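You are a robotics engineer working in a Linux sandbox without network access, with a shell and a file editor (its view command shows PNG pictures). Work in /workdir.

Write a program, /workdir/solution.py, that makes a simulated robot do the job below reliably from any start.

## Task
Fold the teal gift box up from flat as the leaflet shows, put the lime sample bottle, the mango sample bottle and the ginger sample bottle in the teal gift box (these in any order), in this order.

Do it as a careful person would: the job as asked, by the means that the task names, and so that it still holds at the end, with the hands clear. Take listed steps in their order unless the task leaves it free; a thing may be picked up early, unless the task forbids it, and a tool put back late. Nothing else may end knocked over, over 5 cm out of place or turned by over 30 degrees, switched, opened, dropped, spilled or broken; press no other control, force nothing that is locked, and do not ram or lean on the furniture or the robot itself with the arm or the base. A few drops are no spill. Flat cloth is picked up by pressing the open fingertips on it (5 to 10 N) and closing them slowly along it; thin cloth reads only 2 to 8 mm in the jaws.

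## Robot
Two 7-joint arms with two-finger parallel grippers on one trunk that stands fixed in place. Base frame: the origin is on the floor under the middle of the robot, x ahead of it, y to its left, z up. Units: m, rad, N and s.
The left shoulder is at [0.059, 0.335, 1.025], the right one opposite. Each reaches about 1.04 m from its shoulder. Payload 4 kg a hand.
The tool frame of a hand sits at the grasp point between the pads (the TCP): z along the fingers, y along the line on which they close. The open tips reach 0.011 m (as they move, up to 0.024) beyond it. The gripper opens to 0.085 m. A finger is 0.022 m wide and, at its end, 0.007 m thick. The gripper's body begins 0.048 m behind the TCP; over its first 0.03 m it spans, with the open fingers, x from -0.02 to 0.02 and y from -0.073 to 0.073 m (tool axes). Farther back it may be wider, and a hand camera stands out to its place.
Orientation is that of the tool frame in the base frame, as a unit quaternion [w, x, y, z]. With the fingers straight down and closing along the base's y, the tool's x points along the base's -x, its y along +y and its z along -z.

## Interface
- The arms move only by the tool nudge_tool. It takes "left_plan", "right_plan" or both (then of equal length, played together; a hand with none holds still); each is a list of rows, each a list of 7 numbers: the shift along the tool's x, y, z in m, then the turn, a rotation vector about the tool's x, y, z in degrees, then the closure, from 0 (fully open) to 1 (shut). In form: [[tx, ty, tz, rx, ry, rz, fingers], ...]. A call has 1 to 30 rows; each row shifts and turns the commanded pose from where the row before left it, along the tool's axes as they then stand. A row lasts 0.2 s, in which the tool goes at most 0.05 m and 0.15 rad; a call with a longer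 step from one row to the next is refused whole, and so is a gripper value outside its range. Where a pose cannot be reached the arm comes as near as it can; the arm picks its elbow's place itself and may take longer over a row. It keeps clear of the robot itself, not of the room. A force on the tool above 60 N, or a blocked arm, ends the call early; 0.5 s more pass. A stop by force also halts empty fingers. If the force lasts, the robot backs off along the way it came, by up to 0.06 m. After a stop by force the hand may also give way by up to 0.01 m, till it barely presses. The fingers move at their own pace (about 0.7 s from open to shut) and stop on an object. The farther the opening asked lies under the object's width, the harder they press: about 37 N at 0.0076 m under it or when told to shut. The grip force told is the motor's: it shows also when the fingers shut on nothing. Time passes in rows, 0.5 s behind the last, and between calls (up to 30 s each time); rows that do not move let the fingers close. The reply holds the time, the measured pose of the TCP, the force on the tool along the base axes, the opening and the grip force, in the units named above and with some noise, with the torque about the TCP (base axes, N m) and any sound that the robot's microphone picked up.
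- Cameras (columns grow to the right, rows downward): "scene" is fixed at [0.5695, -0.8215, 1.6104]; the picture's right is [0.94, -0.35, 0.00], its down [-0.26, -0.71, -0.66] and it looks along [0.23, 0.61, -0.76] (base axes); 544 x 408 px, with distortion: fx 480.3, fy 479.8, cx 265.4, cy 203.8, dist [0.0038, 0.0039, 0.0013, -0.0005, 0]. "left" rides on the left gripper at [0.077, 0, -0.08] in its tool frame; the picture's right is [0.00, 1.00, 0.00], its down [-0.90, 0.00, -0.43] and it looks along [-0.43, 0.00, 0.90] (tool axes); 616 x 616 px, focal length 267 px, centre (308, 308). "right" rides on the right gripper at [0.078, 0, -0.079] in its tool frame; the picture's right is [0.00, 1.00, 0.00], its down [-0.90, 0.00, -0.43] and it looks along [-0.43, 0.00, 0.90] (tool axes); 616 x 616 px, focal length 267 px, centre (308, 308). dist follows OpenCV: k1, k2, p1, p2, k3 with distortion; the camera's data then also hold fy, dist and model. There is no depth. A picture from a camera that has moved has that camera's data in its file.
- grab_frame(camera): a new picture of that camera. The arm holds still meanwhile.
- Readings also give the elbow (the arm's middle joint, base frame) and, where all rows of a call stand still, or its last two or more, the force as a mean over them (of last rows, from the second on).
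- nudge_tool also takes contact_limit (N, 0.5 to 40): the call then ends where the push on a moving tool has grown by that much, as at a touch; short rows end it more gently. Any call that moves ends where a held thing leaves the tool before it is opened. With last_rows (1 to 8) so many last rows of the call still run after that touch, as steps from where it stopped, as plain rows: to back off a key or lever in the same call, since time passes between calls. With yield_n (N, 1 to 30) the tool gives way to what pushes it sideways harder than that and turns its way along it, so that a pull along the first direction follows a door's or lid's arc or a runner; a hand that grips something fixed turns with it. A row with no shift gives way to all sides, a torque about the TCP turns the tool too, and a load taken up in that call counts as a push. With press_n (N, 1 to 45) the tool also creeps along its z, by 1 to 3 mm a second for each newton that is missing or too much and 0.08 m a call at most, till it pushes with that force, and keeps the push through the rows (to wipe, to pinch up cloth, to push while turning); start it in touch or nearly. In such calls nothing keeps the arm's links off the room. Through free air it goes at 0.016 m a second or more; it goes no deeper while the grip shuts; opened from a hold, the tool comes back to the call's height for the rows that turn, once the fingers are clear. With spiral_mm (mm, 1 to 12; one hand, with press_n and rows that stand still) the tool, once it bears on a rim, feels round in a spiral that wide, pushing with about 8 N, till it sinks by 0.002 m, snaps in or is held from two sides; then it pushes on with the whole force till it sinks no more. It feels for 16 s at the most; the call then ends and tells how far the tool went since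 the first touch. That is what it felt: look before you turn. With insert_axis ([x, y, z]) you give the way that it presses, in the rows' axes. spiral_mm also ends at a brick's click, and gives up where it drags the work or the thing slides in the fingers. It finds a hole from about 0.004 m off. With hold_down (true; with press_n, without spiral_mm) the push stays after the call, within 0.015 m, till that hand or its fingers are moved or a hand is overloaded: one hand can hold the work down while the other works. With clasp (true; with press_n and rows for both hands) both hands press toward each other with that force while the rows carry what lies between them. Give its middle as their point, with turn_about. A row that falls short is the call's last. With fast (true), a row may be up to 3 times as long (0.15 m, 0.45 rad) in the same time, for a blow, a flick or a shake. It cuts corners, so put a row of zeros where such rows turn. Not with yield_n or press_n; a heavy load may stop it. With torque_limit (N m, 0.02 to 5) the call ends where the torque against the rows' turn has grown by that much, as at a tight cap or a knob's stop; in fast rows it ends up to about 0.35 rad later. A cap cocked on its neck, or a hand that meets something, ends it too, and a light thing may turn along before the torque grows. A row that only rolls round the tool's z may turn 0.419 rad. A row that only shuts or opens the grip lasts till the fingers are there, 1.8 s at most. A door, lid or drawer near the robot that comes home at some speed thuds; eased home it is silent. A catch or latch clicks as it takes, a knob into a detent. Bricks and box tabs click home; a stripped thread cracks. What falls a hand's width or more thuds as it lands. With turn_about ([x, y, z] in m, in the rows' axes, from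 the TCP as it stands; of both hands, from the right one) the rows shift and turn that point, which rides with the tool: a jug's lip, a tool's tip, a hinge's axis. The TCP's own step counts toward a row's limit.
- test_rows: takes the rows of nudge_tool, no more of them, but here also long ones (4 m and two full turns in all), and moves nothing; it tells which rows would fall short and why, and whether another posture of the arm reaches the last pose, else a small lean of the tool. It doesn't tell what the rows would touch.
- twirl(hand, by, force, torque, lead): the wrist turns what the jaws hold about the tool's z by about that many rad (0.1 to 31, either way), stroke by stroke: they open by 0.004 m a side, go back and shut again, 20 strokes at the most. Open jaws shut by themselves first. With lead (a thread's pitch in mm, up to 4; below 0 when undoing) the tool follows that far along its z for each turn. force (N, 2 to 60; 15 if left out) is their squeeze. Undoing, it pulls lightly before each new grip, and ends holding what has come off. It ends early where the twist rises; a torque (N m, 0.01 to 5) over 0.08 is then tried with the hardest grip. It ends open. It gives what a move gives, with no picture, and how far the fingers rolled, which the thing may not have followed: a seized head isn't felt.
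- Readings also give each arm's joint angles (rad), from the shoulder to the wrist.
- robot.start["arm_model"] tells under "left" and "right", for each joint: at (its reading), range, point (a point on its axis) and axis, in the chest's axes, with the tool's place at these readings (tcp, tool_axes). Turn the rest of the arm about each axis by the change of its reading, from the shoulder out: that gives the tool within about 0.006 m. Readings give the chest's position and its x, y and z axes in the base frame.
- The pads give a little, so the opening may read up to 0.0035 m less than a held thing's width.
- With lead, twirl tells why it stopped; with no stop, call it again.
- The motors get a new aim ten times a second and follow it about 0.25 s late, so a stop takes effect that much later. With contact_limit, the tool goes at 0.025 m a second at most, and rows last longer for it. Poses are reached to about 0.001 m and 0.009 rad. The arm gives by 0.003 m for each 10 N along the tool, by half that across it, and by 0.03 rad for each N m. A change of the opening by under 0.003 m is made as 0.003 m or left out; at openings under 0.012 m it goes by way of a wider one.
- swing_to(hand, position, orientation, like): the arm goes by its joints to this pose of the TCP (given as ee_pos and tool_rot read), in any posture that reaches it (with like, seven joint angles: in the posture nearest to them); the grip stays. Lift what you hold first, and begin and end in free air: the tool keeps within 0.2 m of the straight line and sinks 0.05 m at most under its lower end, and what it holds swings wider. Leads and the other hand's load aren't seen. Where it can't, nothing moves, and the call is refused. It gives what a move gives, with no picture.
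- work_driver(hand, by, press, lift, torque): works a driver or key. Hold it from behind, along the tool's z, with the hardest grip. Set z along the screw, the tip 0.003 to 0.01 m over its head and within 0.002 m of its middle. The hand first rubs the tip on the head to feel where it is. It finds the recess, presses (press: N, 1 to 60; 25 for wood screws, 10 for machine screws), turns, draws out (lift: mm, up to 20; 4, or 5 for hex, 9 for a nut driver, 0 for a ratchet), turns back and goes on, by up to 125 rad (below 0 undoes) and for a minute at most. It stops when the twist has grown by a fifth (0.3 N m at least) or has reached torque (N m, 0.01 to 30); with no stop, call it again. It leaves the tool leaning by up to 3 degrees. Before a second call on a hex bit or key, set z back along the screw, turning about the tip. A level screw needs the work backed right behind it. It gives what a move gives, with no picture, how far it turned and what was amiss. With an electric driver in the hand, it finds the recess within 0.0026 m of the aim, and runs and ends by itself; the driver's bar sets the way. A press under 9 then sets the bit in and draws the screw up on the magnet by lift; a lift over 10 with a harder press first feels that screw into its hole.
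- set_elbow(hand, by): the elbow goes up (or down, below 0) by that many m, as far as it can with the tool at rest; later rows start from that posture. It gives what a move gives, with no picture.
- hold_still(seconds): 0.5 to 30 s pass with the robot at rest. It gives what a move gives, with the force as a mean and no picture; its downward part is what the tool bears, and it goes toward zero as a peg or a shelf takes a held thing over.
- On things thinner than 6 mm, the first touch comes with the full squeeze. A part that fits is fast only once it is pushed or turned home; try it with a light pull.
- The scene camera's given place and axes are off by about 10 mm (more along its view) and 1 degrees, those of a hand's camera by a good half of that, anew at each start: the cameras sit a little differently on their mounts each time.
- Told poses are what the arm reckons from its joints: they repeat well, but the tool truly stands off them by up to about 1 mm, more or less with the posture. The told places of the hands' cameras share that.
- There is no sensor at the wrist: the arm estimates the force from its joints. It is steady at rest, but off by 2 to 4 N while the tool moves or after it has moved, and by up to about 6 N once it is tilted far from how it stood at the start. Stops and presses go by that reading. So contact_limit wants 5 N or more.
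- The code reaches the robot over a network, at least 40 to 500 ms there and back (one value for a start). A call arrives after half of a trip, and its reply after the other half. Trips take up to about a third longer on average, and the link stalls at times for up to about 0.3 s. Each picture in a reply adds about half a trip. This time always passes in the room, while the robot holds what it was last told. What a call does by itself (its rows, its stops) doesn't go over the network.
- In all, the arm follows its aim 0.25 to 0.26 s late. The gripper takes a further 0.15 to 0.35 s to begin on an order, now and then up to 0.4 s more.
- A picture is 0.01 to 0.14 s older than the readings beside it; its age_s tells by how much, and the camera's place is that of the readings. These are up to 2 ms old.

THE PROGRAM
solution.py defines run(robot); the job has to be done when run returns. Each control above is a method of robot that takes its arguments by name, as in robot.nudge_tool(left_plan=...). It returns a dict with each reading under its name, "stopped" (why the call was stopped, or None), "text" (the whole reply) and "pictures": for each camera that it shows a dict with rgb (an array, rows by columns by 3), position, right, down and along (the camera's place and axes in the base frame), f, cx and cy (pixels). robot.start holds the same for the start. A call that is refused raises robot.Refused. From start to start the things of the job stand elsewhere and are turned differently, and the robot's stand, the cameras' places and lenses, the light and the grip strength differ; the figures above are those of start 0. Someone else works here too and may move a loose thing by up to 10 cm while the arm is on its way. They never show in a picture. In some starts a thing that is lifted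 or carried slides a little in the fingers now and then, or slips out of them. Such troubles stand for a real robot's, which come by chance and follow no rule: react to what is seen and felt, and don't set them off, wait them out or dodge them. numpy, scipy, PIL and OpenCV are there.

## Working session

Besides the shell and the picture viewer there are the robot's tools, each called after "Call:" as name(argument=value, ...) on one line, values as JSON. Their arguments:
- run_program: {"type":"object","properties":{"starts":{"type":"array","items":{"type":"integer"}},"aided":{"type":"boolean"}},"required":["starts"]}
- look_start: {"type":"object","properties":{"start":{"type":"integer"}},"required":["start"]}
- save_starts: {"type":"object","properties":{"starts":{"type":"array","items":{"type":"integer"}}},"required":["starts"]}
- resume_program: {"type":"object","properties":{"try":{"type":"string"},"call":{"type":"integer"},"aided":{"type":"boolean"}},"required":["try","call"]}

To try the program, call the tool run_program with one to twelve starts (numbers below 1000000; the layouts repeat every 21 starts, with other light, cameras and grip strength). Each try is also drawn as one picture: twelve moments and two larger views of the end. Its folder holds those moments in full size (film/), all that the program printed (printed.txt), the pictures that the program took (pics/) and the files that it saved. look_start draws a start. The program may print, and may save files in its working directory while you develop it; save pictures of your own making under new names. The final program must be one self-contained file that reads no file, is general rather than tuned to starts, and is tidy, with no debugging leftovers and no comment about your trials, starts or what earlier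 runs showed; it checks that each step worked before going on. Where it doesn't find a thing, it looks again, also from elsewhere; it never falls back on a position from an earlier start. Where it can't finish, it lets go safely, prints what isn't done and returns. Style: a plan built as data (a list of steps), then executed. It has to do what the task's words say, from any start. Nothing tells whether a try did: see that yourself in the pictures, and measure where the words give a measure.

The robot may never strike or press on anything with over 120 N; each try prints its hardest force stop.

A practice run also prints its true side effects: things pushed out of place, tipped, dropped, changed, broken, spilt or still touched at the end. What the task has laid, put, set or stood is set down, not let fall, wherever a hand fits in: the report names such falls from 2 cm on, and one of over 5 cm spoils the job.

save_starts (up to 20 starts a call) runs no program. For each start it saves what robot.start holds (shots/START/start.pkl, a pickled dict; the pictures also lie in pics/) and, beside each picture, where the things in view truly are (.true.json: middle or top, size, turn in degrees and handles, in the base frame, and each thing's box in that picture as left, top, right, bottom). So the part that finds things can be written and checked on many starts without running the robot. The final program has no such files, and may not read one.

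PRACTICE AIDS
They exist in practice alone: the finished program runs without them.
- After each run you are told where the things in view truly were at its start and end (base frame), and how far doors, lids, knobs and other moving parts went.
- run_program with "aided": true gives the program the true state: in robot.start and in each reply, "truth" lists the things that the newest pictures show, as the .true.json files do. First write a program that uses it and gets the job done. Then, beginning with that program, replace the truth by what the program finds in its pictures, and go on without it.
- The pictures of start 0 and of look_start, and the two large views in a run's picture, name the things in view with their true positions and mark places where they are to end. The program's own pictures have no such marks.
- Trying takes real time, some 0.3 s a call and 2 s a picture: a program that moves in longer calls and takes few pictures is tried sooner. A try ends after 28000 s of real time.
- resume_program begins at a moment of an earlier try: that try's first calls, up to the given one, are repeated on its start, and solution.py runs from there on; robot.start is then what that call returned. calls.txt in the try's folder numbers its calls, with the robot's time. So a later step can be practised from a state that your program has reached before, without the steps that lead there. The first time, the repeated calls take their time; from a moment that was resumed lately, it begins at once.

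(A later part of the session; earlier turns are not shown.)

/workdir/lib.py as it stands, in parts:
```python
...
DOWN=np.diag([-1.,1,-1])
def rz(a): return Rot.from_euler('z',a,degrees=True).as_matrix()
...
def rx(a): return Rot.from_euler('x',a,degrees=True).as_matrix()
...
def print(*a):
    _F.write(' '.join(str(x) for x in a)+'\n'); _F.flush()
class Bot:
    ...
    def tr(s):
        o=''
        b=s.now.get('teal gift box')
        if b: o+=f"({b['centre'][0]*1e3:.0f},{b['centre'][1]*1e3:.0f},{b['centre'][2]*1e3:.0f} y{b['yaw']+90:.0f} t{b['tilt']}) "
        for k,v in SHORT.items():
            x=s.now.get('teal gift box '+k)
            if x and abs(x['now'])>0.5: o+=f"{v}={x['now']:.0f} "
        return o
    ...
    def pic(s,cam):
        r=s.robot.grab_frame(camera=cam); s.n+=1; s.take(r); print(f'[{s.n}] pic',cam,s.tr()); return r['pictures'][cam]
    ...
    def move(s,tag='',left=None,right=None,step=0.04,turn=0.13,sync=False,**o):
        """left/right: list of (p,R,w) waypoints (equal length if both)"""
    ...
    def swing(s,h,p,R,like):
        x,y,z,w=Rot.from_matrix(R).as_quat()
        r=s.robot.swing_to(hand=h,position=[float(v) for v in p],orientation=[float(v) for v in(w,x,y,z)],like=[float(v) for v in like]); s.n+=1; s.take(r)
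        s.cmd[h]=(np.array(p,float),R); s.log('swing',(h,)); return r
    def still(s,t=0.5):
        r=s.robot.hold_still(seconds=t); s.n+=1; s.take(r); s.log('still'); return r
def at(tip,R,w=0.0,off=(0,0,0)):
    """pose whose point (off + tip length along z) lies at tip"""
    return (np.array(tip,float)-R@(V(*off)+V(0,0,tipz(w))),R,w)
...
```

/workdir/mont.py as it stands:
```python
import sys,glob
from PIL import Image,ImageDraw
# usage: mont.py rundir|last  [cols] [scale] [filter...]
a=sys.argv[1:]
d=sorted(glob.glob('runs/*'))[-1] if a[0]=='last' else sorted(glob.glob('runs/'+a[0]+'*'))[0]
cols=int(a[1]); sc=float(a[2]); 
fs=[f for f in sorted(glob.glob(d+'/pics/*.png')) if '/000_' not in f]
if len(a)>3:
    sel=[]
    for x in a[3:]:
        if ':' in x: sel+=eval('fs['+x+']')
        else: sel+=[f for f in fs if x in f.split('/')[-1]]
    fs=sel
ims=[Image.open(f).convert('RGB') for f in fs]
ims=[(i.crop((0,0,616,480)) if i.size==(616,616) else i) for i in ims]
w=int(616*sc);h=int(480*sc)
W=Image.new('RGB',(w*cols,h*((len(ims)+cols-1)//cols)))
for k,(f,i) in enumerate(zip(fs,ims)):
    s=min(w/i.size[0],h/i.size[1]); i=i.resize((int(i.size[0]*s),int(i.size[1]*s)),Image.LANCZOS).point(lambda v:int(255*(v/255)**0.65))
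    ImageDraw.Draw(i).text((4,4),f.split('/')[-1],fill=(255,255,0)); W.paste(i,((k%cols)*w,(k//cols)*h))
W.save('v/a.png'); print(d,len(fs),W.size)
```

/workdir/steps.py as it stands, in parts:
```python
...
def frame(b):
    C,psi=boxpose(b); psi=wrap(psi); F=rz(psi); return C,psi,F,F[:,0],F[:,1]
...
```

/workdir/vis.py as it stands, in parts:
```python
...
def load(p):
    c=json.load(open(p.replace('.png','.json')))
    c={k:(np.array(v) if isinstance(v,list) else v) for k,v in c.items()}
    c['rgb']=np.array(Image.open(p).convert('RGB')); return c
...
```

View /workdir/v/a.png

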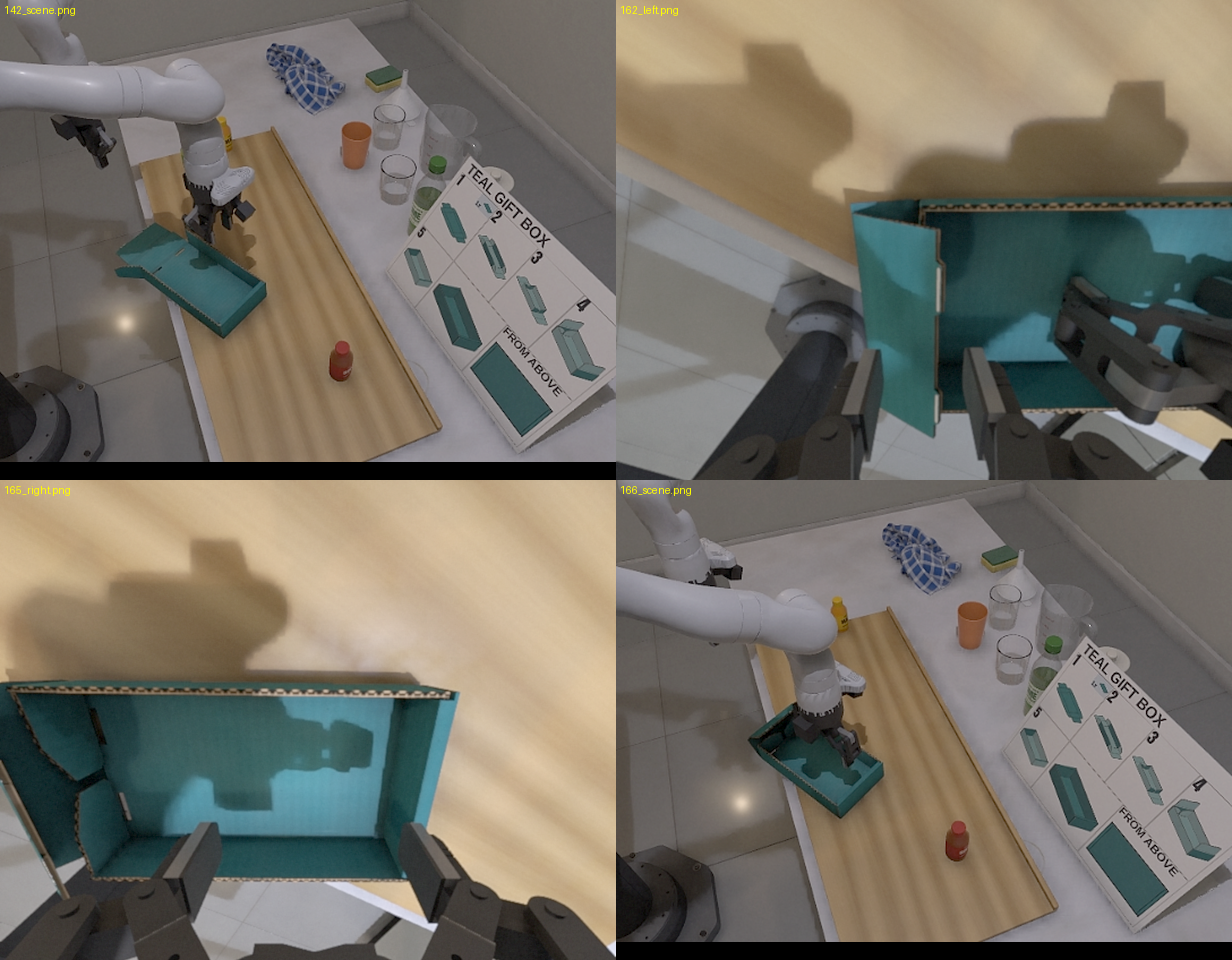

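```bash
cd /workdir && grep -n "" runs/018_start0/calls.txt | sed -n 118,123p && cat >> steps.py <<'E'
def tuck2(b):
    C,psi,F,X,Y=frame(b)
    O=C+Y*0.1134+UP*0.0015
    pt=lambda u,z: O+Y*u+UP*z
    R=lambda t: F@rx(-t)@rz(180)@DOWN
    def g(u,z,t,w): return at(pt(u/1e3,z/1e3),R(t),w/1e3,(0,w/2e3,0))
    for a in[(-32,20,8,36),(-33,12,3,36),(-33,7,0,36),(-26,7,0,29),(-20,7,0,24)]:
        b.move(str(a),left=[g(*a)],step=0.003)
    p,Rr,w=g(-7,7,0,9.5)
    b.pic('left')
    b.move('shut',left=[(p,Rr,0)])
    b.still(1)
    b.pic('left')
    b.move('open',left=[(p+UP*0.003,Rr,0.035)])
    b.move('up',left=[(p+UP*0.06,Rr,0.035)])
    b.pic('left')
E
cat > solution.py <<'E'
import sys; sys.path.insert(0,'/workdir')
from steps import *
def run(robot):
    b=Bot(robot)
    b.pic('scene')
    tuck2(b)
E
```

```text
118:118 250.6 s nudge_tool
119:119 252.3 s nudge_tool
120:120 257.0 s nudge_tool
121:121 259.9 s nudge_tool
122:122 261.0 s nudge_tool
123:123 262.5 s nudge_tool
```

Call:
resume_program(try="runs/018_start0", call=120, aided=true)

```text
start 0: the program ran to its end; ended at 274 s after 13 calls; force stops 0; side effects: gift tray is still touched; gift tray right roll is still touched; picture: runs/019_start0/film.png
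truly, at the start (base frame, m): teal gift box middle [0.675, -0.165, 0.723], turned -90.0 degrees; lime sample bottle middle [0.672, 0.194, 0.768], turned -5.0 degrees; teal gift box inside top [0.679, -0.165, 0.725], turned -90.0 degrees; mango sample bottle middle [0.768, 0.238, 0.768], turned 52.0 degrees; ginger sample bottle middle [0.791, -0.437, 0.768], turned 42.0 degrees; teal gift box front wall middle [0.589, -0.165, 0.723], turned to 0.0 degrees (shut 90.0, open 0.0); teal gift box right front ear middle [0.591, -0.302, 0.723], turned to 0.0 degrees (shut 90.0, open 0.0); teal gift box right outer wall middle [0.675, -0.303, 0.723], turned to 0.0 degrees (shut 90.0, open 0.0); teal gift box right wall top middle [0.675, -0.33, 0.723], turned to 0.0 degrees (shut 90.0, open 0.0); teal gift box right inner wall middle [0.675, -0.357, 0.723], turned to 0.0 degrees (shut 90.0, open 0.0); teal gift box left front ear middle [0.591, -0.028, 0.723], turned to 0.0 degrees (shut 90.0, open 0.0); teal gift box left inner wall middle [0.675, 0.026, 0.723], turned to 0.0 degrees (shut 90.0, open 0.0); bamboo board middle [0.73, -0.165, 0.722], turned -90.0 degrees; teal gift box left outer wall middle [0.675, -0.028, 0.723], turned to 0.0 degrees (shut 90.0, open 0.0); teal gift box left wall top middle [0.675, 0.0, 0.723], turned to 0.0 degrees (shut 90.0, open 0.0); teal gift box back wall middle [0.761, -0.165, 0.723], turned to 0.0 degrees (shut 90.0, open 0.0)
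truly, at the end (base frame, m): teal gift box middle [0.612, -0.165, 0.723], turned -60.0 degrees; lime sample bottle middle [0.673, 0.194, 0.768], turned -5.0 degrees; teal gift box inside top [0.616, -0.163, 0.725], turned -60.0 degrees; mango sample bottle middle [0.769, 0.238, 0.768], turned 52.0 degrees; ginger sample bottle middle [0.792, -0.437, 0.768], turned 42.0 degrees; teal gift box left wall top middle [0.557, -0.07, 0.772], turned to 77.6 degrees (shut 90.0, open 0.0); teal gift box left inner wall middle [0.559, -0.073, 0.749], turned to 101.3 degrees (shut 90.0, open 0.0); teal gift box left outer wall middle [0.555, -0.067, 0.748], turned to 89.5 degrees (shut 90.0, open 0.0); teal gift box right inner wall middle [0.666, -0.257, 0.747], turned to 84.3 degrees (shut 90.0, open 0.0); teal gift box back wall middle [0.666, -0.134, 0.748], turned to 89.9 degrees (shut 90.0, open 0.0); teal gift box left back ear middle [0.587, -0.053, 0.746], turned to 89.5 degrees (shut 90.0, open 0.0); teal gift box front wall middle [0.559, -0.196, 0.748], turned to 88.4 degrees (shut 90.0, open 0.0); teal gift box right outer wall middle [0.669, -0.263, 0.748], turned to 89.4 degrees (shut 90.0, open 0.0); teal gift box right back ear middle [0.697, -0.243, 0.746], turned to 89.5 degrees (shut 90.0, open 0.0); teal gift box right wall top middle [0.668, -0.26, 0.771], turned to 94.9 degrees (shut 90.0, open 0.0); bamboo board middle [0.731, -0.165, 0.722], turned -90.0 degrees
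truly, parts that move: teal gift box front wall turns from 90 (shut) to 0 (open) degrees: 0 at the start, 0 to 88.4 on the way, 88.4 at the end; teal gift box right front ear turns from 90 (shut) to 0 (open) degrees: 0 at the start, 0 to 90.1 on the way, 89.5 at the end; teal gift box right outer wall turns from 90 (shut) to 0 (open) degrees: 0 at the start, 0 to 90.5 on the way, 89.4 at the end; teal gift box right wall top turns from 90 (shut) to 0 (open) degrees: 0 at the start, 0 to 94.9 on the way, 94.9 at the end; teal gift box right inner wall turns from 90 (shut) to 0 (open) degrees: 0 at the start, 0 to 99 on the way, 84.3 at the end; teal gift box left front ear turns from 90 (shut) to 0 (open) degrees: 0 at the start, -33.7 to 172 on the way, 89.5 at the end; teal gift box left inner wall turns from 90 (shut) to 0 (open) degrees: 0 at the start, 0 to 110.3 on the way, 101.3 at the end; teal gift box left outer wall turns from 90 (shut) to 0 (open) degrees: 0 at the start, 0 to 90.5 on the way, 89.5 at the end
```

```bash
cd /workdir && sed -i 's/cut -c1-${1:-330} $d\/log.txt/sed -E "s\/the commanded pose is now the measured one\/\/" $d\/log.txt | cut -c1-${1:-330}/' lg && ./lg 300 && python3 mont.py last 3 0.8 -3:
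```

```text
12:12:23
runs/019_start0
[1] pic scene (612,-166,723 y30 t0) F=88 B=90 rfe=90 lfe=90 lbe=90 rO=89 rT=95 rI=84 lO=90 lT=100 lI=21 
[2] 259.4 (-32, 20, 8, 36): L e(0.3,-0.6,0.1;0.3) F[0.1, 0.0, 3.8] w36.3 q[0.7 1.0 0.0 1.2 -0.1 0.8 -1.1]  | (612,-166,723 y30 t0) F=88 B=90 rfe=90 lfe=90 lbe=90 rO=89 rT=95 rI=84 lO=90 lT=100 lI=36 
[3] 260.9 (-33, 12, 3, 36): L e(-0.4,0.3,-1.1;0.5) F[-0.6, -0.8, 4.4] w36.1 q[0.7 1.1 0.1 1.1 -0.1 1.0 -1.2]  | (612,-166,723 y30 t0) F=88 B=90 rfe=90 lfe=90 lbe=90 rO=89 rT=95 rI=84 lO=90 lT=100 lI=45 
[4] 262.2 (-33, 7, 0, 36): L e(0.0,1.6,-2.0;0.7) F[-1.2, 1.0, 4.8] w36.3 q[0.7 1.1 0.1 1.0 -0.1 1.1 -1.2]  | (612,-166,723 y30 t0) F=88 B=90 rfe=90 lfe=90 lbe=90 rO=89 rT=95 rI=84 lO=90 lT=99 lI=50 
[5] 264.0 (-26, 7, 0, 29): L e(-0.3,0.1,-2.3;0.5) F[0.8, -1.5, 0.6] w29.7 q[0.7 1.1 0.1 1.0 -0.1 1.1 -1.2]  | (612,-166,723 y30 t0) F=88 B=90 rfe=90 lfe=90 lbe=90 rO=89 rT=95 rI=84 lO=90 lT=99 lI=57 
[6] 265.3 (-20, 7, 0, 24): L e(1.1,-2.2,-1.6;0.2) F[3.8, -5.1, 2.1] w25.3 q[0.7 1.1 0.1 1.0 -0.1 1.0 -1.2]  | (612,-166,723 y30 t0) F=88 B=90 rfe=90 lfe=90 lbe=90 rO=89 rT=95 rI=84 lO=89 lT=95 lI=64 
[7] pic left (612,-166,723 y30 t0) F=88 B=90 lfe=89 lbe=90 rO=89 rT=95 rI=84 lO=89 lT=91 lI=70 
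[8] 267.6 shut: L e(0.3,-0.2,0.9;0.3) F[3.7, -3.1, 3.3] w9.2 q[0.7 1.1 0.1 1.0 -0.1 1.0 -1.2]  | (612,-165,723 y30 t0) F=88 B=90 lfe=90 lbe=90 rO=89 rT=95 rI=84 lO=90 lT=70 lI=110 
[9] 269.5 still: L e(0.4,-0.1,0.9;0.3) F[3.4, -3.2, 3.2] w9.2 q[0.7 1.1 0.1 1.0 -0.1 1.0 -1.2] R e(0.0,1.1,-0.2;0.1) F[-4.0, 0.6, 24.5] w86.0 q[0.2 1.0 -0.1 1.3 0.2 0.8 0.1]  | (612,-165,723 y30 t0) F=88 B=90 lfe=90 lbe=90 rO=89 rT=95 rI=84 lO=90 lT=70 lI=110 
[10] pic left (612,-165,723 y30 t0) F=88 B=90 lfe=90 lbe=90 rO=89 rT=95 rI=84 lO=90 lT=70 lI=110 
[11] 271.7 open: L e(-0.7,1.3,-2.7;0.8) F[-1.0, -1.1, -0.2] w35.2 q[0.7 1.1 0.1 1.0 -0.1 1.1 -1.2]  | (612,-165,723 y30 t0) F=88 B=90 lfe=90 lbe=90 rO=89 rT=95 rI=84 lO=90 lT=77 lI=102 
[12] 273.2 up: L e(-0.3,0.8,-2.4;0.8) F[2.3, 2.6, -0.4] w35.2 q[0.7 1.0 0.1 1.0 -0.1 1.2 -1.2]  | (612,-165,723 y30 t0) F=88 B=90 lfe=90 lbe=90 rO=89 rT=95 rI=84 lO=90 lT=77 lI=102 
[13] pic left (612,-165,723 y30 t0) F=88 B=90 lfe=90 lbe=90 rO=89 rT=95 rI=84 lO=90 lT=78 lI=101 
runs/019_start0 3 (1476, 384)
```

View /workdir/v/a.png

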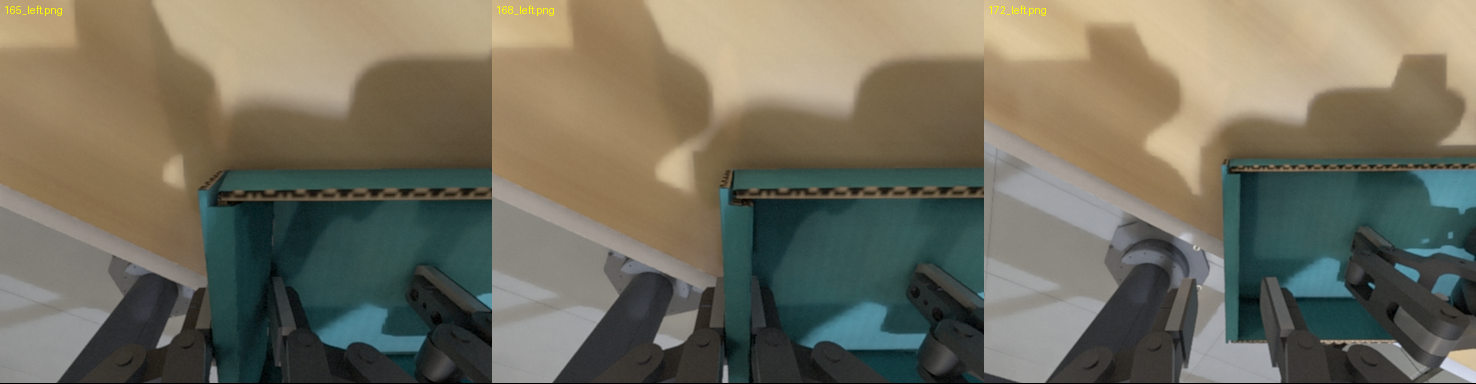

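```bash
cd /workdir && tail -1 runs/019_start0/calls.txt && cat > solution.py <<'E'
import sys; sys.path.insert(0,'/workdir')
from steps import *
def run(robot):
    b=Bot(robot)
    b.pic('scene')
    C,psi,F,X,Y=frame(b)
    R=F@rz(180)@DOWN
    P=C+Y*0.108+X*0.012
    b.move('over',left=[at(P+UP*0.075,R,0)]*5+[at(P+UP*0.054,R,0)])
    for f in (8,12,16,20,25,30):
        b.move(f'press{f}',left=[(*b.cmd['left'],0)]*6,press_n=f)
        b.pic('left')
    b.move('off',left=[at(P+UP*0.12,R,0)],sync=True)
    b.pic('left')
E
```

```text
133 273.6 s grab_frame
```

Call:
resume_program(try="runs/019_start0", call=133, aided=true)

```text
start 0: the program ran to its end; ended at 296 s after 16 calls; force stops 0; side effects: gift tray is still touched; gift tray right roll is still touched; picture: runs/020_start0/film.png
truly, at the start (base frame, m): teal gift box middle [0.675, -0.165, 0.723], turned -90.0 degrees; lime sample bottle middle [0.672, 0.194, 0.768], turned -5.0 degrees; teal gift box inside top [0.679, -0.165, 0.725], turned -90.0 degrees; mango sample bottle middle [0.768, 0.238, 0.768], turned 52.0 degrees; ginger sample bottle middle [0.791, -0.437, 0.768], turned 42.0 degrees; teal gift box front wall middle [0.589, -0.165, 0.723], turned to 0.0 degrees (shut 90.0, open 0.0); teal gift box right front ear middle [0.591, -0.302, 0.723], turned to 0.0 degrees (shut 90.0, open 0.0); teal gift box right outer wall middle [0.675, -0.303, 0.723], turned to 0.0 degrees (shut 90.0, open 0.0); teal gift box right wall top middle [0.675, -0.33, 0.723], turned to 0.0 degrees (shut 90.0, open 0.0); teal gift box right inner wall middle [0.675, -0.357, 0.723], turned to 0.0 degrees (shut 90.0, open 0.0); teal gift box left front ear middle [0.591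, -0.028, 0.723], turned to 0.0 degrees (shut 90.0, open 0.0); teal gift box left inner wall middle [0.675, 0.026, 0.723], turned to 0.0 degrees (shut 90.0, open 0.0); bamboo board middle [0.73, -0.165, 0.722], turned -90.0 degrees; teal gift box left outer wall middle [0.675, -0.028, 0.723], turned to 0.0 degrees (shut 90.0, open 0.0); teal gift box left wall top middle [0.675, 0.0, 0.723], turned to 0.0 degrees (shut 90.0, open 0.0); teal gift box back wall middle [0.761, -0.165, 0.723], turned to 0.0 degrees (shut 90.0, open 0.0)
truly, at the end (base frame, m): teal gift box middle [0.613, -0.166, 0.723], turned -60.0 degrees; lime sample bottle middle [0.674, 0.194, 0.768], turned -5.0 degrees; teal gift box inside top [0.617, -0.164, 0.725], turned -60.0 degrees; mango sample bottle middle [0.77, 0.238, 0.768], turned 52.0 degrees; ginger sample bottle middle [0.792, -0.437, 0.768], turned 42.0 degrees; teal gift box right inner wall middle [0.667, -0.258, 0.747], turned to 84.3 degrees (shut 90.0, open 0.0); teal gift box back wall middle [0.666, -0.135, 0.748], turned to 89.9 degrees (shut 90.0, open 0.0); teal gift box front wall middle [0.56, -0.197, 0.748], turned to 89.4 degrees (shut 90.0, open 0.0); teal gift box left wall top middle [0.558, -0.07, 0.771], turned to 92.4 degrees (shut 90.0, open 0.0); teal gift box right outer wall middle [0.67, -0.264, 0.748], turned to 89.4 degrees (shut 90.0, open 0.0); teal gift box right back ear middle [0.698, -0.243, 0.746], turned to 89.5 degrees (shut 90.0, open 0.0); teal gift box right wall top middle [0.669, -0.261, 0.771], turned to 94.9 degrees (shut 90.0, open 0.0); teal gift box left outer wall middle [0.556, -0.067, 0.748], turned to 89.4 degrees (shut 90.0, open 0.0); teal gift box left inner wall middle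 [0.56, -0.074, 0.748], turned to 86.7 degrees (shut 90.0, open 0.0); bamboo board middle [0.731, -0.165, 0.722], turned -90.0 degrees
truly, parts that move: teal gift box front wall turns from 90 (shut) to 0 (open) degrees: 0 at the start, 0 to 89.4 on the way, 89.4 at the end; teal gift box right front ear turns from 90 (shut) to 0 (open) degrees: 0 at the start, 0 to 0 on the way, 0 at the end; teal gift box right outer wall turns from 90 (shut) to 0 (open) degrees: 0 at the start, 0 to 89.4 on the way, 89.4 at the end; teal gift box right wall top turns from 90 (shut) to 0 (open) degrees: 0 at the start, 0 to 94.9 on the way, 94.9 at the end; teal gift box right inner wall turns from 90 (shut) to 0 (open) degrees: 0 at the start, 0 to 84.4 on the way, 84.3 at the end; teal gift box left front ear turns from 90 (shut) to 0 (open) degrees: 0 at the start, 0 to 90.1 on the way, 89.5 at the end; teal gift box left inner wall turns from 90 (shut) to 0 (open) degrees: 0 at the start, 0 to 110.3 on the way, 86.7 at the end; teal gift box left outer wall turns from 90 (shut) to 0 (open) degrees: 0 at the start, 0 to 90.6 on the way, 89.4 at the end
```

```bash
cd /workdir && ./lg 300
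```

```text
12:15:33
runs/020_start0
[1] pic scene (612,-165,723 y30 t0) F=88 B=90 rbe=90 lfe=90 lbe=90 rO=89 rT=95 rI=84 lO=90 lT=78 lI=101 
[2] 276.5 over: L e(0.6,0.4,-0.0;0.3) F[-0.9, -0.8, 2.4] w0.0 q[0.7 1.0 0.1 1.0 -0.1 1.1 -1.1]  | (612,-165,723 y30 t0) F=88 B=90 rbe=90 lfe=90 lbe=90 rO=89 rT=95 rI=84 lO=90 lT=78 lI=101 
[3] 278.6 press8: L e(1.1,0.1,-2.6;0.4) F[0.0, -0.3, 7.5] w0.0 q[0.7 1.0 0.1 1.0 -0.1 1.1 -1.1] heard: click, click | (612,-165,723 y30 t0) F=89 B=90 rbe=90 lfe=90 lbe=90 rO=89 rT=95 rI=84 lO=90 lT=81 lI=98 
[4] pic left (612,-165,723 y30 t0) F=89 B=90 rbe=90 lfe=90 lbe=90 rO=89 rT=95 rI=84 lO=90 lT=81 lI=98 
[5] 281.4 press12: L e(0.4,-1.0,-0.1;0.2) F[0.2, 0.6, 12.5] w0.0 q[0.7 1.0 0.1 1.0 -0.1 1.1 -1.1]  | (613,-165,723 y30 t0) F=89 B=90 rbe=90 lfe=90 lbe=90 rO=89 rT=95 rI=84 lO=90 lT=81 lI=98 
[6] pic left (613,-165,723 y30 t0) F=89 B=90 rbe=90 lfe=90 lbe=90 rO=89 rT=95 rI=84 lO=90 lT=81 lI=98 
[7] 284.1 press16: L e(0.1,-0.1,-0.2;0.2) F[-1.5, 1.0, 16.2] w0.0 q[0.7 1.0 0.1 1.0 -0.1 1.1 -1.1]  | (613,-165,723 y30 t0) F=89 B=90 rbe=90 lfe=90 lbe=90 rO=89 rT=95 rI=84 lO=90 lT=82 lI=98 
[8] pic left (613,-165,723 y30 t0) F=89 B=90 rbe=90 lfe=90 lbe=90 rO=89 rT=95 rI=84 lO=90 lT=82 lI=98 
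[9] 286.8 press20: L e(0.2,-0.1,-0.8;0.0) F[-2.7, 2.0, 20.2] w0.0 q[0.7 1.0 0.1 1.0 -0.1 1.1 -1.1]  | (613,-165,723 y30 t0) F=89 B=90 rbe=90 lfe=90 lbe=90 rO=89 rT=95 rI=84 lO=91 lT=88 lI=93 
[10] pic left (613,-165,723 y30 t0) F=89 B=90 rbe=90 lfe=90 lbe=90 rO=89 rT=95 rI=84 lO=91 lT=88 lI=93 
[11] 289.6 press25: L e(0.1,-0.3,-0.7;0.2) F[-4.1, 2.8, 25.1] w0.0 q[0.7 1.0 0.1 1.0 -0.1 1.1 -1.1]  | (613,-165,723 y30 t0) F=89 B=90 rbe=90 lfe=90 lbe=90 rO=89 rT=95 rI=84 lO=91 lT=94 lI=87 
[12] pic left (613,-165,723 y30 t0) F=89 B=90 rbe=90 lfe=90 lbe=90 rO=89 rT=95 rI=84 lO=91 lT=94 lI=87 
[13] 292.3 press30: L e(0.2,-0.1,0.0;0.0) F[-5.7, 3.9, 29.8] w0.0 q[0.7 1.0 0.1 1.0 -0.1 1.1 -1.1]  | (613,-165,723 y30 t0) F=89 B=90 rbe=90 lfe=90 lbe=90 rO=89 rT=95 rI=84 lO=91 lT=94 lI=87 
[14] pic left (613,-165,723 y30 t0) F=89 B=90 rbe=90 lfe=90 lbe=90 rO=89 rT=95 rI=84 lO=91 lT=94 lI=87 
[15] 295.0 off: L e(-1.4,1.3,-19.6;0.5) F[0.7, -1.6, 0.4] w0.0 q[0.7 1.0 0.1 0.9 -0.1 1.2 -1.1]  | (613,-166,723 y30 t0) F=89 B=90 rbe=90 lbe=90 rO=89 rT=95 rI=84 lO=89 lT=92 lI=87 
[16] pic left (613,-166,723 y30 t0) F=89 B=90 rbe=90 lfe=90 rO=89 rT=95 rI=84 lO=89 lT=92 lI=87 
```

```bash
cd /workdir && python3 - <<'E'
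from PIL import Image
import glob
W=Image.new('RGB',(5*400,4*300))
for i in range(20):
    im=Image.open(f'shots/{i}/pics/000_scene.png').convert('RGB').resize((400,300),Image.LANCZOS)
    W.paste(im,((i%5)*400,(i//5)*300))
W.save('v/a.png')
import json,pickle
for i in range(20):
    T={}
    for f in glob.glob(f'shots/{i}/pics/*.true.json'):
        for t in json.load(open(f))['things']: T[t['name']]=t
    b=T['teal gift box']; bd=T.get('bamboo board')
    s=pickle.load(open(f'shots/{i}/start.pkl','rb'))
    print(i,b['centre'],b['yaw'],b['size'],'board',bd and (bd['centre'],bd['yaw'],bd['size']),[(n[0],round(T[n+' sample bottle']['centre'][0]*1000),round((T[n+' sample bottle']['centre'][1]-b['centre'][1])*1000)) for n in('lime','mango','ginger') if n+' sample bottle' in T],[round(s['pictures'][c]['f']) for c in('left','right')],'dist' in s['pictures']['left'])
print(s['pictures']['scene'].keys())
E
```

```text
0 [0.675, -0.165, 0.723] -90.0 [0.226, 0.123, 0.003] board ([0.73, -0.165, 0.722], -90.0, [0.86, 0.36, 0.024]) [('l', 672, 359), ('m', 768, 403), ('g', 791, -272)] [267, 267] False
1 [0.671, -0.133, 0.723] -90.0 [0.226, 0.123, 0.003] board None [('l', 774, 413), ('m', 743, 292), ('g', 841, -146)] [267, 267] False
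2 [0.675, -0.115, 0.723] -90.0 [0.226, 0.123, 0.003] board ([0.73, -0.115, 0.722], -90.0, [0.86, 0.36, 0.024]) [('l', 875, 156), ('m', 746, 418), ('g', 833, -12)] [267, 267] False
3 [0.678, -0.05, 0.723] -90.0 [0.226, 0.123, 0.003] board ([0.733, -0.05, 0.722], -90.0, [0.86, 0.36, 0.024]) [('l', 655, 337), ('m', 824, 282), ('g', 875, -25)] [267, 267] False
4 [0.675, -0.165, 0.723] -90.0 [0.226, 0.123, 0.003] board None [('l', 669, 312), ('m', 744, 417), ('g', 875, -260)] [267, 267] False
5 [0.675, -0.215, 0.723] -90.0 [0.226, 0.123, 0.003] board None [('l', 870, 96), ('m', 825, 225), ('g', 727, -254)] [267, 267] False
6 [0.675, -0.065, 0.723] -90.0 [0.226, 0.123, 0.003] board None [('l', 762, 402), ('m', 709, 290), ('g', 839, -285)] [267, 267] False
7 [0.675, -0.115, 0.723] -90.0 [0.226, 0.123, 0.003] board None [('l', 707, 324), ('m', 819, 178), ('g', 862, -140)] [267, 267] False
8 [0.679, -0.114, 0.723] -89.0 [0.226, 0.123, 0.003] board ([0.734, -0.114, 0.722], -89.0, [0.86, 0.36, 0.024]) [('l', 649, 253), ('m', 846, 304), ('g', 831, 0)] [267, 267] False
9 [0.675, -0.115, 0.723] -90.0 [0.226, 0.123, 0.003] board ([0.73, -0.115, 0.722], -90.0, [0.86, 0.36, 0.024]) [('l', 812, 395), ('m', 742, 373), ('g', 816, -256)] [267, 267] False
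10 [0.675, -0.106, 0.723] -90.0 [0.226, 0.123, 0.003] board None [('l', 656, 297), ('m', 856, 268), ('g', 815, -201)] [267, 267] False
11 [0.675, -0.065, 0.723] -90.0 [0.226, 0.123, 0.003] board None [('l', 709, 255), ('m', 872, 119), ('g', 856, -221)] [267, 267] False
12 [0.674, -0.1, 0.723] -90.0 [0.226, 0.123, 0.003] board None [('l', 878, 112), ('m', 861, 230), ('g', 781, -253)] [267, 267] False
13 [0.678, -0.122, 0.723] -90.0 [0.226, 0.123, 0.003] board ([0.733, -0.121, 0.722], -90.0, [0.86, 0.36, 0.024]) [('l', 731, 245), ('m', 721, 390), ('g', 852, -129)] [267, 267] False
14 [0.675, -0.165, 0.723] -90.0 [0.226, 0.123, 0.003] board None [('l', 738, 376), ('m', 736, 287), ('g', 779, -245)] [267, 267] False
15 [0.675, -0.065, 0.723] -90.0 [0.226, 0.123, 0.003] board ([0.73, -0.065, 0.722], -90.0, [0.86, 0.36, 0.024]) [('l', 716, 362), ('m', 791, 235), ('g', 781, -376)] [267, 267] False
16 [0.675, -0.115, 0.723] -90.0 [0.226, 0.123, 0.003] board None [('l', 868, 259), ('m', 775, 380), ('g', 858, -85)] [267, 267] False
17 [0.68, -0.07, 0.723] -90.0 [0.226, 0.123, 0.003] board ([0.735, -0.07, 0.722], -90.0, [0.86, 0.36, 0.024]) [('l', 762, 366), ('m', 747, 291), ('g', 864, -211)] [267, 267] False
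18 [0.675, -0.165, 0.723] -90.0 [0.226, 0.123, 0.003] board ([0.73, -0.165, 0.722], -90.0, [0.86, 0.36, 0.024]) [('l', 676, 315), ('m', 764, 368), ('g', 821, -219)] [267, 267] False
19 [0.675, -0.115, 0.723] -90.0 [0.226, 0.123, 0.003] board None [('l', 689, 402), ('m', 751, 281), ('g', 879, -270)] [267, 267] False
dict_keys(['position', 'right', 'down', 'along', 'f', 'cx', 'cy', 'fy', 'dist', 'model', 'age_s', 'rgb'])
```

View /workdir/v/a.png

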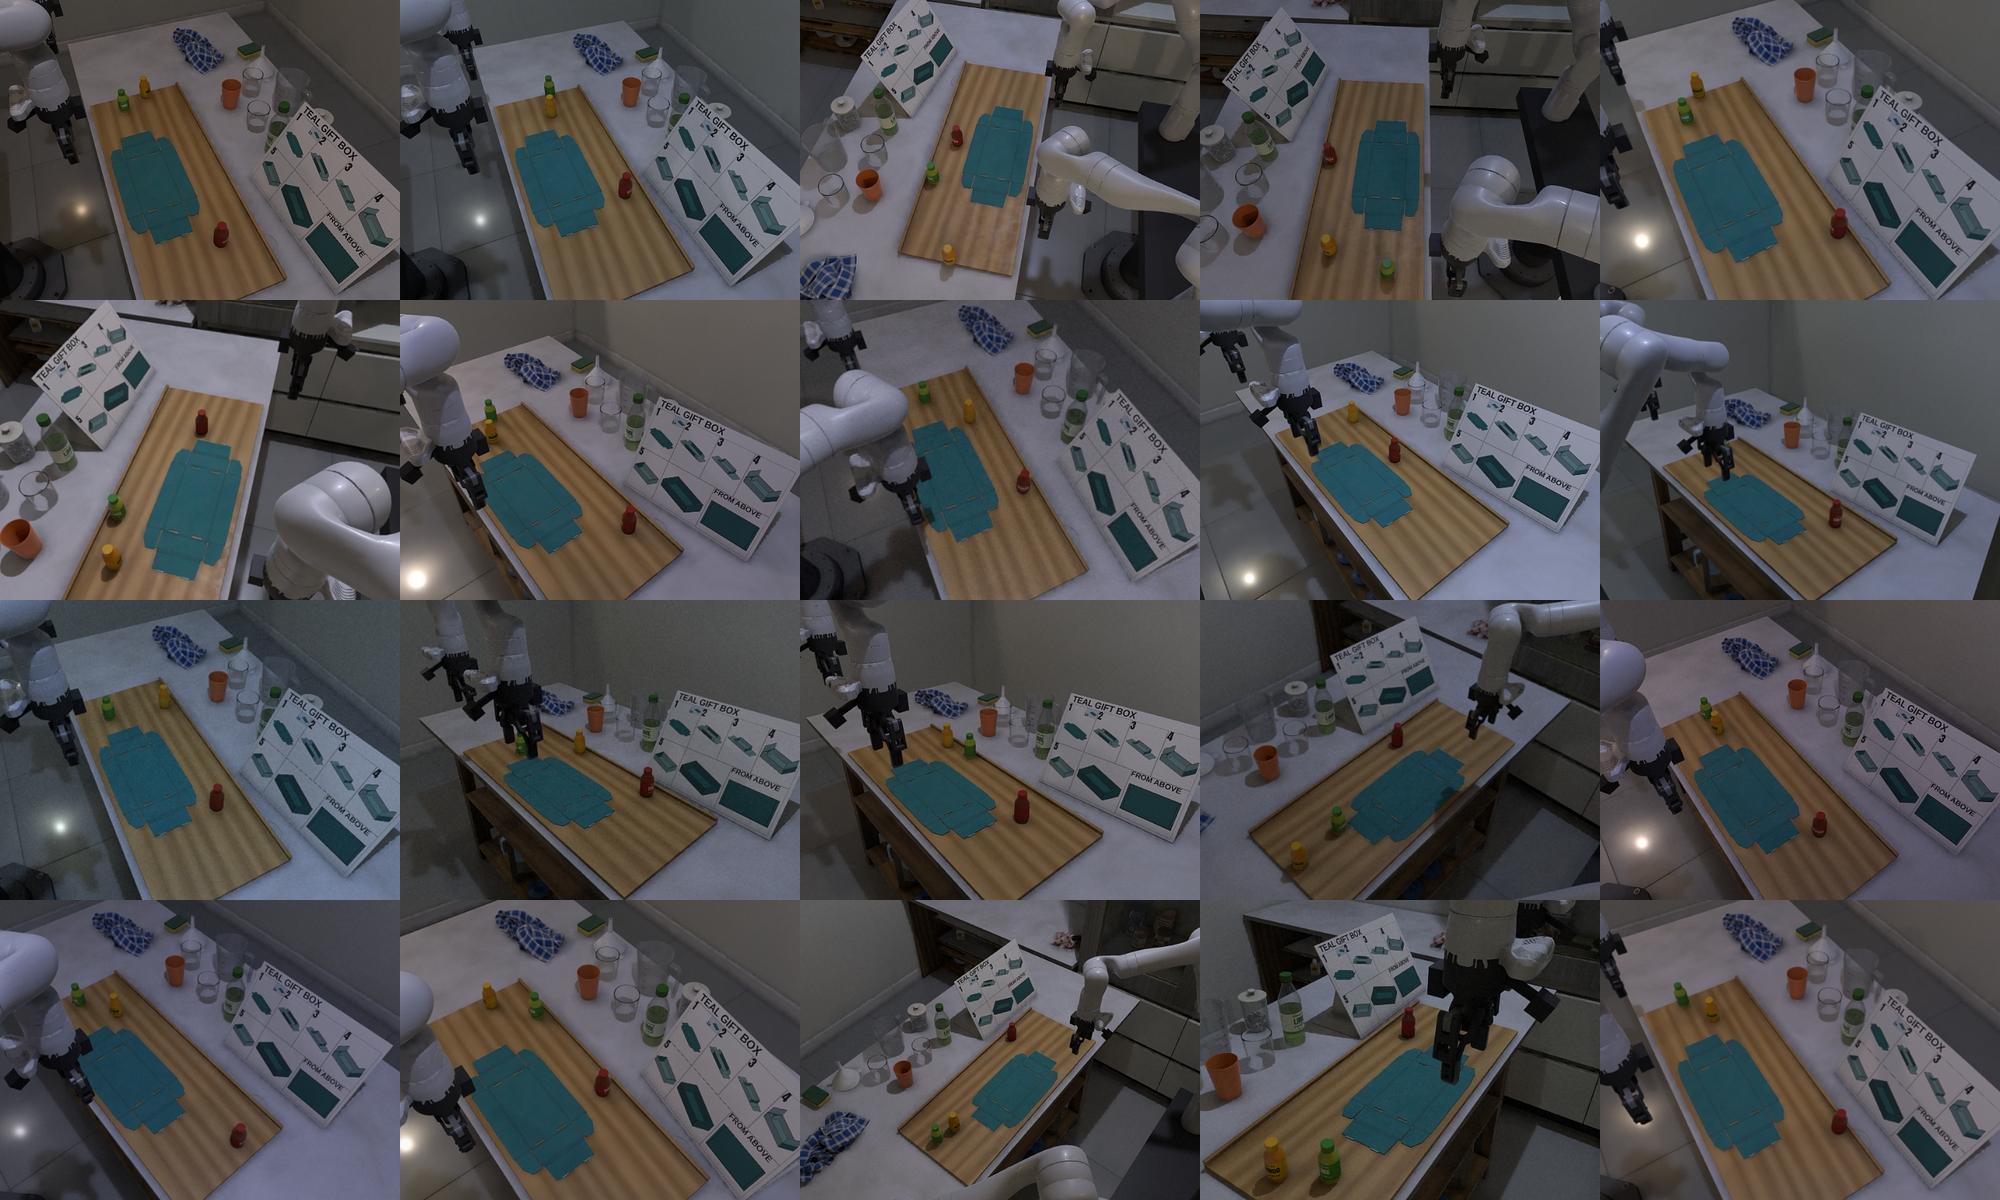

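```bash
mkdir -p /workdir/src && cd /workdir && cat > src/a_base.py <<'E'
"""Fold the teal gift box up from its flat blank and stand the three sample bottles in it.

The right hand shifts, turns and holds the box; the left hand folds whatever hangs over the
board's front edge. Lengths are in metres and angles in degrees. In the box's own frame X runs
across it, away from the robot, and Y along it, toward the end that is being worked on.
"""
from collections import namedtuple

import cv2
import numpy as np
from scipy.optimize import least_squares
from scipy.spatial.transform import Rotation

UP = np.array([0.0, 0.0, 1.0])
DOWN = np.diag([-1.0, 1.0, -1.0])

FULL_OPENING = 0.085
PAD_HALF_WIDTH = 0.011
PAD_THICKNESS = 0.007
WRIST_BEHIND_TCP = 0.31
CAMERA_IN_TOOL = np.array([0.077, 0.0, -0.08])

Pose = namedtuple("Pose", "p R opening")


class Trouble(Exception):
    """A step could not be done."""


# ---------------------------------------------------------------- geometry

def vec(*values):
    return np.array(values, float)


def rot(axis, angle):
    return Rotation.from_euler(axis, angle, degrees=True).as_matrix()


def cos(angle):
    return np.cos(np.radians(angle))


def sin(angle):
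    return np.sin(np.radians(angle))


def wrap(angle, period=360):
    return (angle + period / 2) % period - period / 2


def bearing(v):
    return np.degrees(np.arctan2(v[1], v[0]))


def attitude(heading, lean=0.0, roll=180.0):
    """Fingers down, leaning back from the heading; at roll 180 the camera rides ahead."""
    return rot("z", heading) @ rot("y", -lean) @ rot("z", roll) @ DOWN


def tip_length(opening):
    """How far the fingertips reach beyond the TCP."""
    return np.sqrt(0.0575 ** 2 - (opening / 2 - 0.0055) ** 2) - 0.033


def tips_at(point, R, opening=0.0, x=0.0, y=0.0):
    """The pose that puts the spot (x, y) of the fingertips' plane on the point."""
    return Pose(point - R @ vec(x, y, tip_length(opening)), R, opening)


def tips_against(point, normal, R, opening=0.0):
    """The pose in which the shut tips, or the open +y tip, rest on a face over the point."""
    y = opening / 2 + PAD_THICKNESS / 2 if opening else 0.0
    half = PAD_THICKNESS / 2 if opening else PAD_THICKNESS
    depth = abs(R[:, 0] @ normal) * PAD_HALF_WIDTH + abs(R[:, 1] @ normal) * half
    return tips_at(point + normal * depth, R, opening, y=y)


def shifted(pose, by, opening=None):
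    return Pose(pose.p + by, pose.R, pose.opening if opening is None else opening)
E
cat > src/b_arm.py <<'E'


# ---------------------------------------------------------------- arms

class Arm:
    """One arm, moved by absolute poses."""

    def __init__(self, robot, hand):
        self.robot, self.hand, self.reply = robot, hand, robot.start
        self.side = 1 if hand == "left" else -1
        chest = vec(*robot.start["chest position"])
        self.shoulder = chest + robot.start["arm_model"][hand]["point"][1]
        self.aim = self.measured()
        self.heard = ""

    def measured(self):
        w, x, y, z = self.reply[self.hand + "_tool_rot"]
        return Pose(vec(*self.reply[self.hand + "_ee_pos"]),
                    Rotation.from_quat([x, y, z, w]).as_matrix(), self.opening())

    def opening(self):
        return self.reply[self.hand + "_gripper_width"]

    def force(self):
        return vec(*self.reply[self.hand + "_force"])

    def take(self, reply):
        self.reply = reply
        self.heard += "".join(line for line in reply["text"].splitlines() if "heard" in line)

    def resync(self):
        """Take the measured pose as the commanded one."""
        self.aim = self.measured()._replace(opening=self.aim.opening)

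    def wrist(self, pose):
        return pose.p - pose.R[:, 2] * WRIST_BEHIND_TCP - self.shoulder

    def posture(self, pose):
        """Joint angles, roughly, that reach the pose with the elbow up and the wrist unflipped."""
        wrist = self.wrist(pose)
        upper, fore, span = 0.421, 0.314, np.linalg.norm(wrist)
        elbow = np.arccos(np.clip((span ** 2 - upper ** 2 - fore ** 2) / (2 * upper * fore), -1, 1))
        pitch = np.arccos(wrist[2] / span) - np.arctan2(fore * np.sin(elbow), upper + fore * np.cos(elbow))
        local = rot("z", -bearing(wrist)) @ pose.R
        bend = np.arctan2(local[0, 2], local[2, 2]) % (2 * np.pi) - pitch - elbow
        roll = np.arctan2(local[1, 0], -local[1, 1])
        return [-self.side * np.radians(bearing(wrist)), pitch, 0.0, elbow, 0.0, bend, -self.side * roll]

    def reaches(self, pose):
        return 0.29 < np.linalg.norm(self.wrist(pose)) < 0.715 and abs(self.posture(pose)[6]) < 2.7

    def swing(self, pose):
        """Go through free air to the pose, in a known posture."""
        x, y, z, w = Rotation.from_matrix(pose.R).as_quat().tolist()
        self.take(self.robot.swing_to(hand=self.hand, position=pose.p.tolist(), orientation=[w, x, y, z],
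                                      like=[float(q) for q in self.posture(pose)]))
        self.aim = pose._replace(opening=self.aim.opening)
        if self.reply["stopped"]:
            self.resync()
            raise Trouble(f"the {self.hand} arm was stopped: {self.reply['stopped']}")

    def move(self, *poses, step=0.04, **options):
        """Go straight from pose to pose; returns why the move was stopped, or None."""
        path, last = [], self.aim
        for pose in poses:
            turn = Rotation.from_matrix(last.R.T @ pose.R).as_rotvec()
            count = max(1, int(np.ceil(max(np.linalg.norm(pose.p - last.p) / step, np.linalg.norm(turn) / 0.13))))
            for k in np.arange(1, count + 1) / count:
                path.append(Pose(last.p + (pose.p - last.p) * k,
                                 last.R @ Rotation.from_rotvec(turn * k).as_matrix(), pose.opening))
            last = pose
        for first in range(0, len(path), 30):
            rows = []
            for pose in path[first:first + 30]:
                turn = Rotation.from_matrix(self.aim.R.T @ pose.R).as_rotvec(degrees=True)
                closure = np.clip(1 - pose.opening / FULL_OPENING, 0, 1)
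                rows.append([float(v) for v in (*self.aim.R.T @ (pose.p - self.aim.p), *turn, closure)])
                self.aim = pose
            self.take(self.robot.nudge_tool(**{self.hand + "_plan": rows}, **options))
            if "out of reach" in self.reply["text"]:
                self.resync()
                raise Trouble(f"the {self.hand} arm cannot reach its work")
            if self.reply["stopped"]:
                self.resync()
                return self.reply["stopped"]
        return None

    def grip(self, opening):
        return self.move(self.aim._replace(opening=opening))

    def park(self):
        self.swing(Pose(self.shoulder + vec(0.38, -0.02 * self.side, -0.03), attitude(0), 0.0))

    def viewpoint(self, target, R, distance):
        """The pose from which the camera sees the target clear of the fingers."""
        return Pose(target - R @ (distance * vec(-sin(7), 0, cos(7)) + CAMERA_IN_TOOL), R, self.aim.opening)
E
cat > src/dev.py <<'E'


# ---- dev logging proxy
import pickle, time
SHORT={'front wall':'F','back wall':'B','right front ear':'rfe','right back ear':'rbe','left front ear':'lfe','left back ear':'lbe','right outer wall':'rO','right wall top':'rT','right inner wall':'rI','left outer wall':'lO','left wall top':'lT','left inner wall':'lI'}
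_F=open('log.txt','w'); _print=print
def print(*a):
    _F.write('   >> '+' '.join(str(x) for x in a)+'\n'); _F.flush(); _print(*a)
class Spy:
    def __init__(s,robot):
        s._r=robot; s.start=robot.start; s.Refused=robot.Refused; s.n=0; s.T={}; s.shots=[]; s.see(robot.start); s.last=''
        for c,p in robot.start.get('pictures',{}).items(): s.shots.append((0,c,p,dict(s.T)))
    def see(s,r):
        t=r.get('truth'); s.now={}
        for x in ((t['things'] if isinstance(t,dict) else t) if t else []): s.T[x['name']]=x; s.now[x['name']]=x
    def tr(s):
        o=[]; b=s.now.get('teal gift box')
        if b: o.append(f"({b['centre'][0]*1e3:.0f},{b['centre'][1]*1e3:.0f},{b['centre'][2]*1e3:.0f},y{b['yaw']+90:.0f},t{b['tilt']})")
        for k,v in SHORT.items():
            x=s.now.get('teal gift box '+k)
            if x: o.append(f"{v}={x['now']:.0f}")
        for k in('lime','mango','ginger'):
            x=s.now.get(k+' sample bottle')
            if x: o.append(f"{k[0]}({x['centre'][0]*1e3:.0f},{x['centre'][1]*1e3:.0f},{x['centre'][2]*1e3:.0f},t{x.get('tilt')})")
        if not hasattr(s,'seen'): s.seen={}
        out=[]
        for x in o:
            k=x.split('=')[0] if '=' in x else x.split('(')[0]
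            if s.seen.get(k,k+'=0')!=x: out.append(x)
            s.seen[k]=x
        return ' '.join(out)
    def __getattr__(s,name):
        f=getattr(s._r,name)
        def g(**k):
            import sys
            fr=sys._getframe(1); who=[]
            while fr and len(who)<1:
                if fr.f_code.co_name not in('move','swing','grip','picture','go','<lambda>','<listcomp>'): who.append(f'{fr.f_code.co_name}:{fr.f_lineno}')
                fr=fr.f_back
            try: r=f(**k)
            except s.Refused as e:
                _F.write(f'REFUSED {who} {name} {e}\n'); _F.flush(); raise
            s.n+=1; s.see(r)
            if name=='grab_frame':
                s.shots.append((s.n,k['camera'],r['pictures'][k['camera']],dict(s.T)))
                _F.write(f"[{s.n}] pic {k['camera']} {who[0]} | {s.tr()}\n"); _F.flush(); return r
            if name=='test_rows': _F.write(f"[{s.n}] test {r['text'][:200]}\n"); return r
            h=k.get('hand') or ('left' if 'left_plan' in k else 'right')
            ex=' '.join(l for l in r['text'].split('\n') if not l.startswith(('time_s','left_','right_','chest')))
            ex=ex.replace("the force on the tool changed by as much as was asked; the commanded pose now lies on the row's line, as far along as the tool got",'touch').replace('the commanded pose is now the measured one','')
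            p=r[h+'_ee_pos']
            _F.write(f"[{s.n}] {r['time_s']:.0f} {who[0]} {name[:2]} {h[0].upper()}({p[0]*1e3:.0f},{p[1]*1e3:.0f},{p[2]*1e3:.0f}) F({','.join(f'{x:.0f}' for x in r[h+'_force'])}) w{r[h+'_gripper_width']*1e3:.1f}"+(f" q({' '.join(f'{x:.1f}' for x in r[h+'_joint angles'])})" if name=='swing_to' else '')+f" {ex[:200]} | {s.tr()}\n"); _F.flush()
            return r
        return g
_run=run
def run(robot):
    spy=Spy(robot)
    try: _run(spy)
    finally: pickle.dump(spy.shots,open('shots.pkl','wb'))
E
cat > src/x_collect.py <<'E'


def run(robot):
    L, R = Arm(robot, "left"), Arm(robot, "right")
    C = vec(*robot.T["teal gift box"]["centre"]) + vec(0.008, -0.006, 0)
    L.park()
    for arm, views in ((R, ((0, 90, 0.34), (30, 180, 0.30), (0, 270, 0.34), (0, 180, 0.26))), (L, ((25, 90, 0.34), (35, 180, 0.30), (25, 270, 0.34)))):
        for lean, roll, dist in views:
            head = bearing(C - arm.shoulder) if lean else 0
            pose = arm.viewpoint(C, attitude(head, lean, roll), dist)
            print(arm.reaches(pose), np.round(arm.posture(pose), 1), np.linalg.norm(arm.wrist(pose)))
            arm.swing(pose)
            robot.grab_frame(camera=arm.hand)
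        arm.park()
E
cat src/a_base.py src/b_arm.py src/x_collect.py src/dev.py > solution.py
```

```text
(no output)
```

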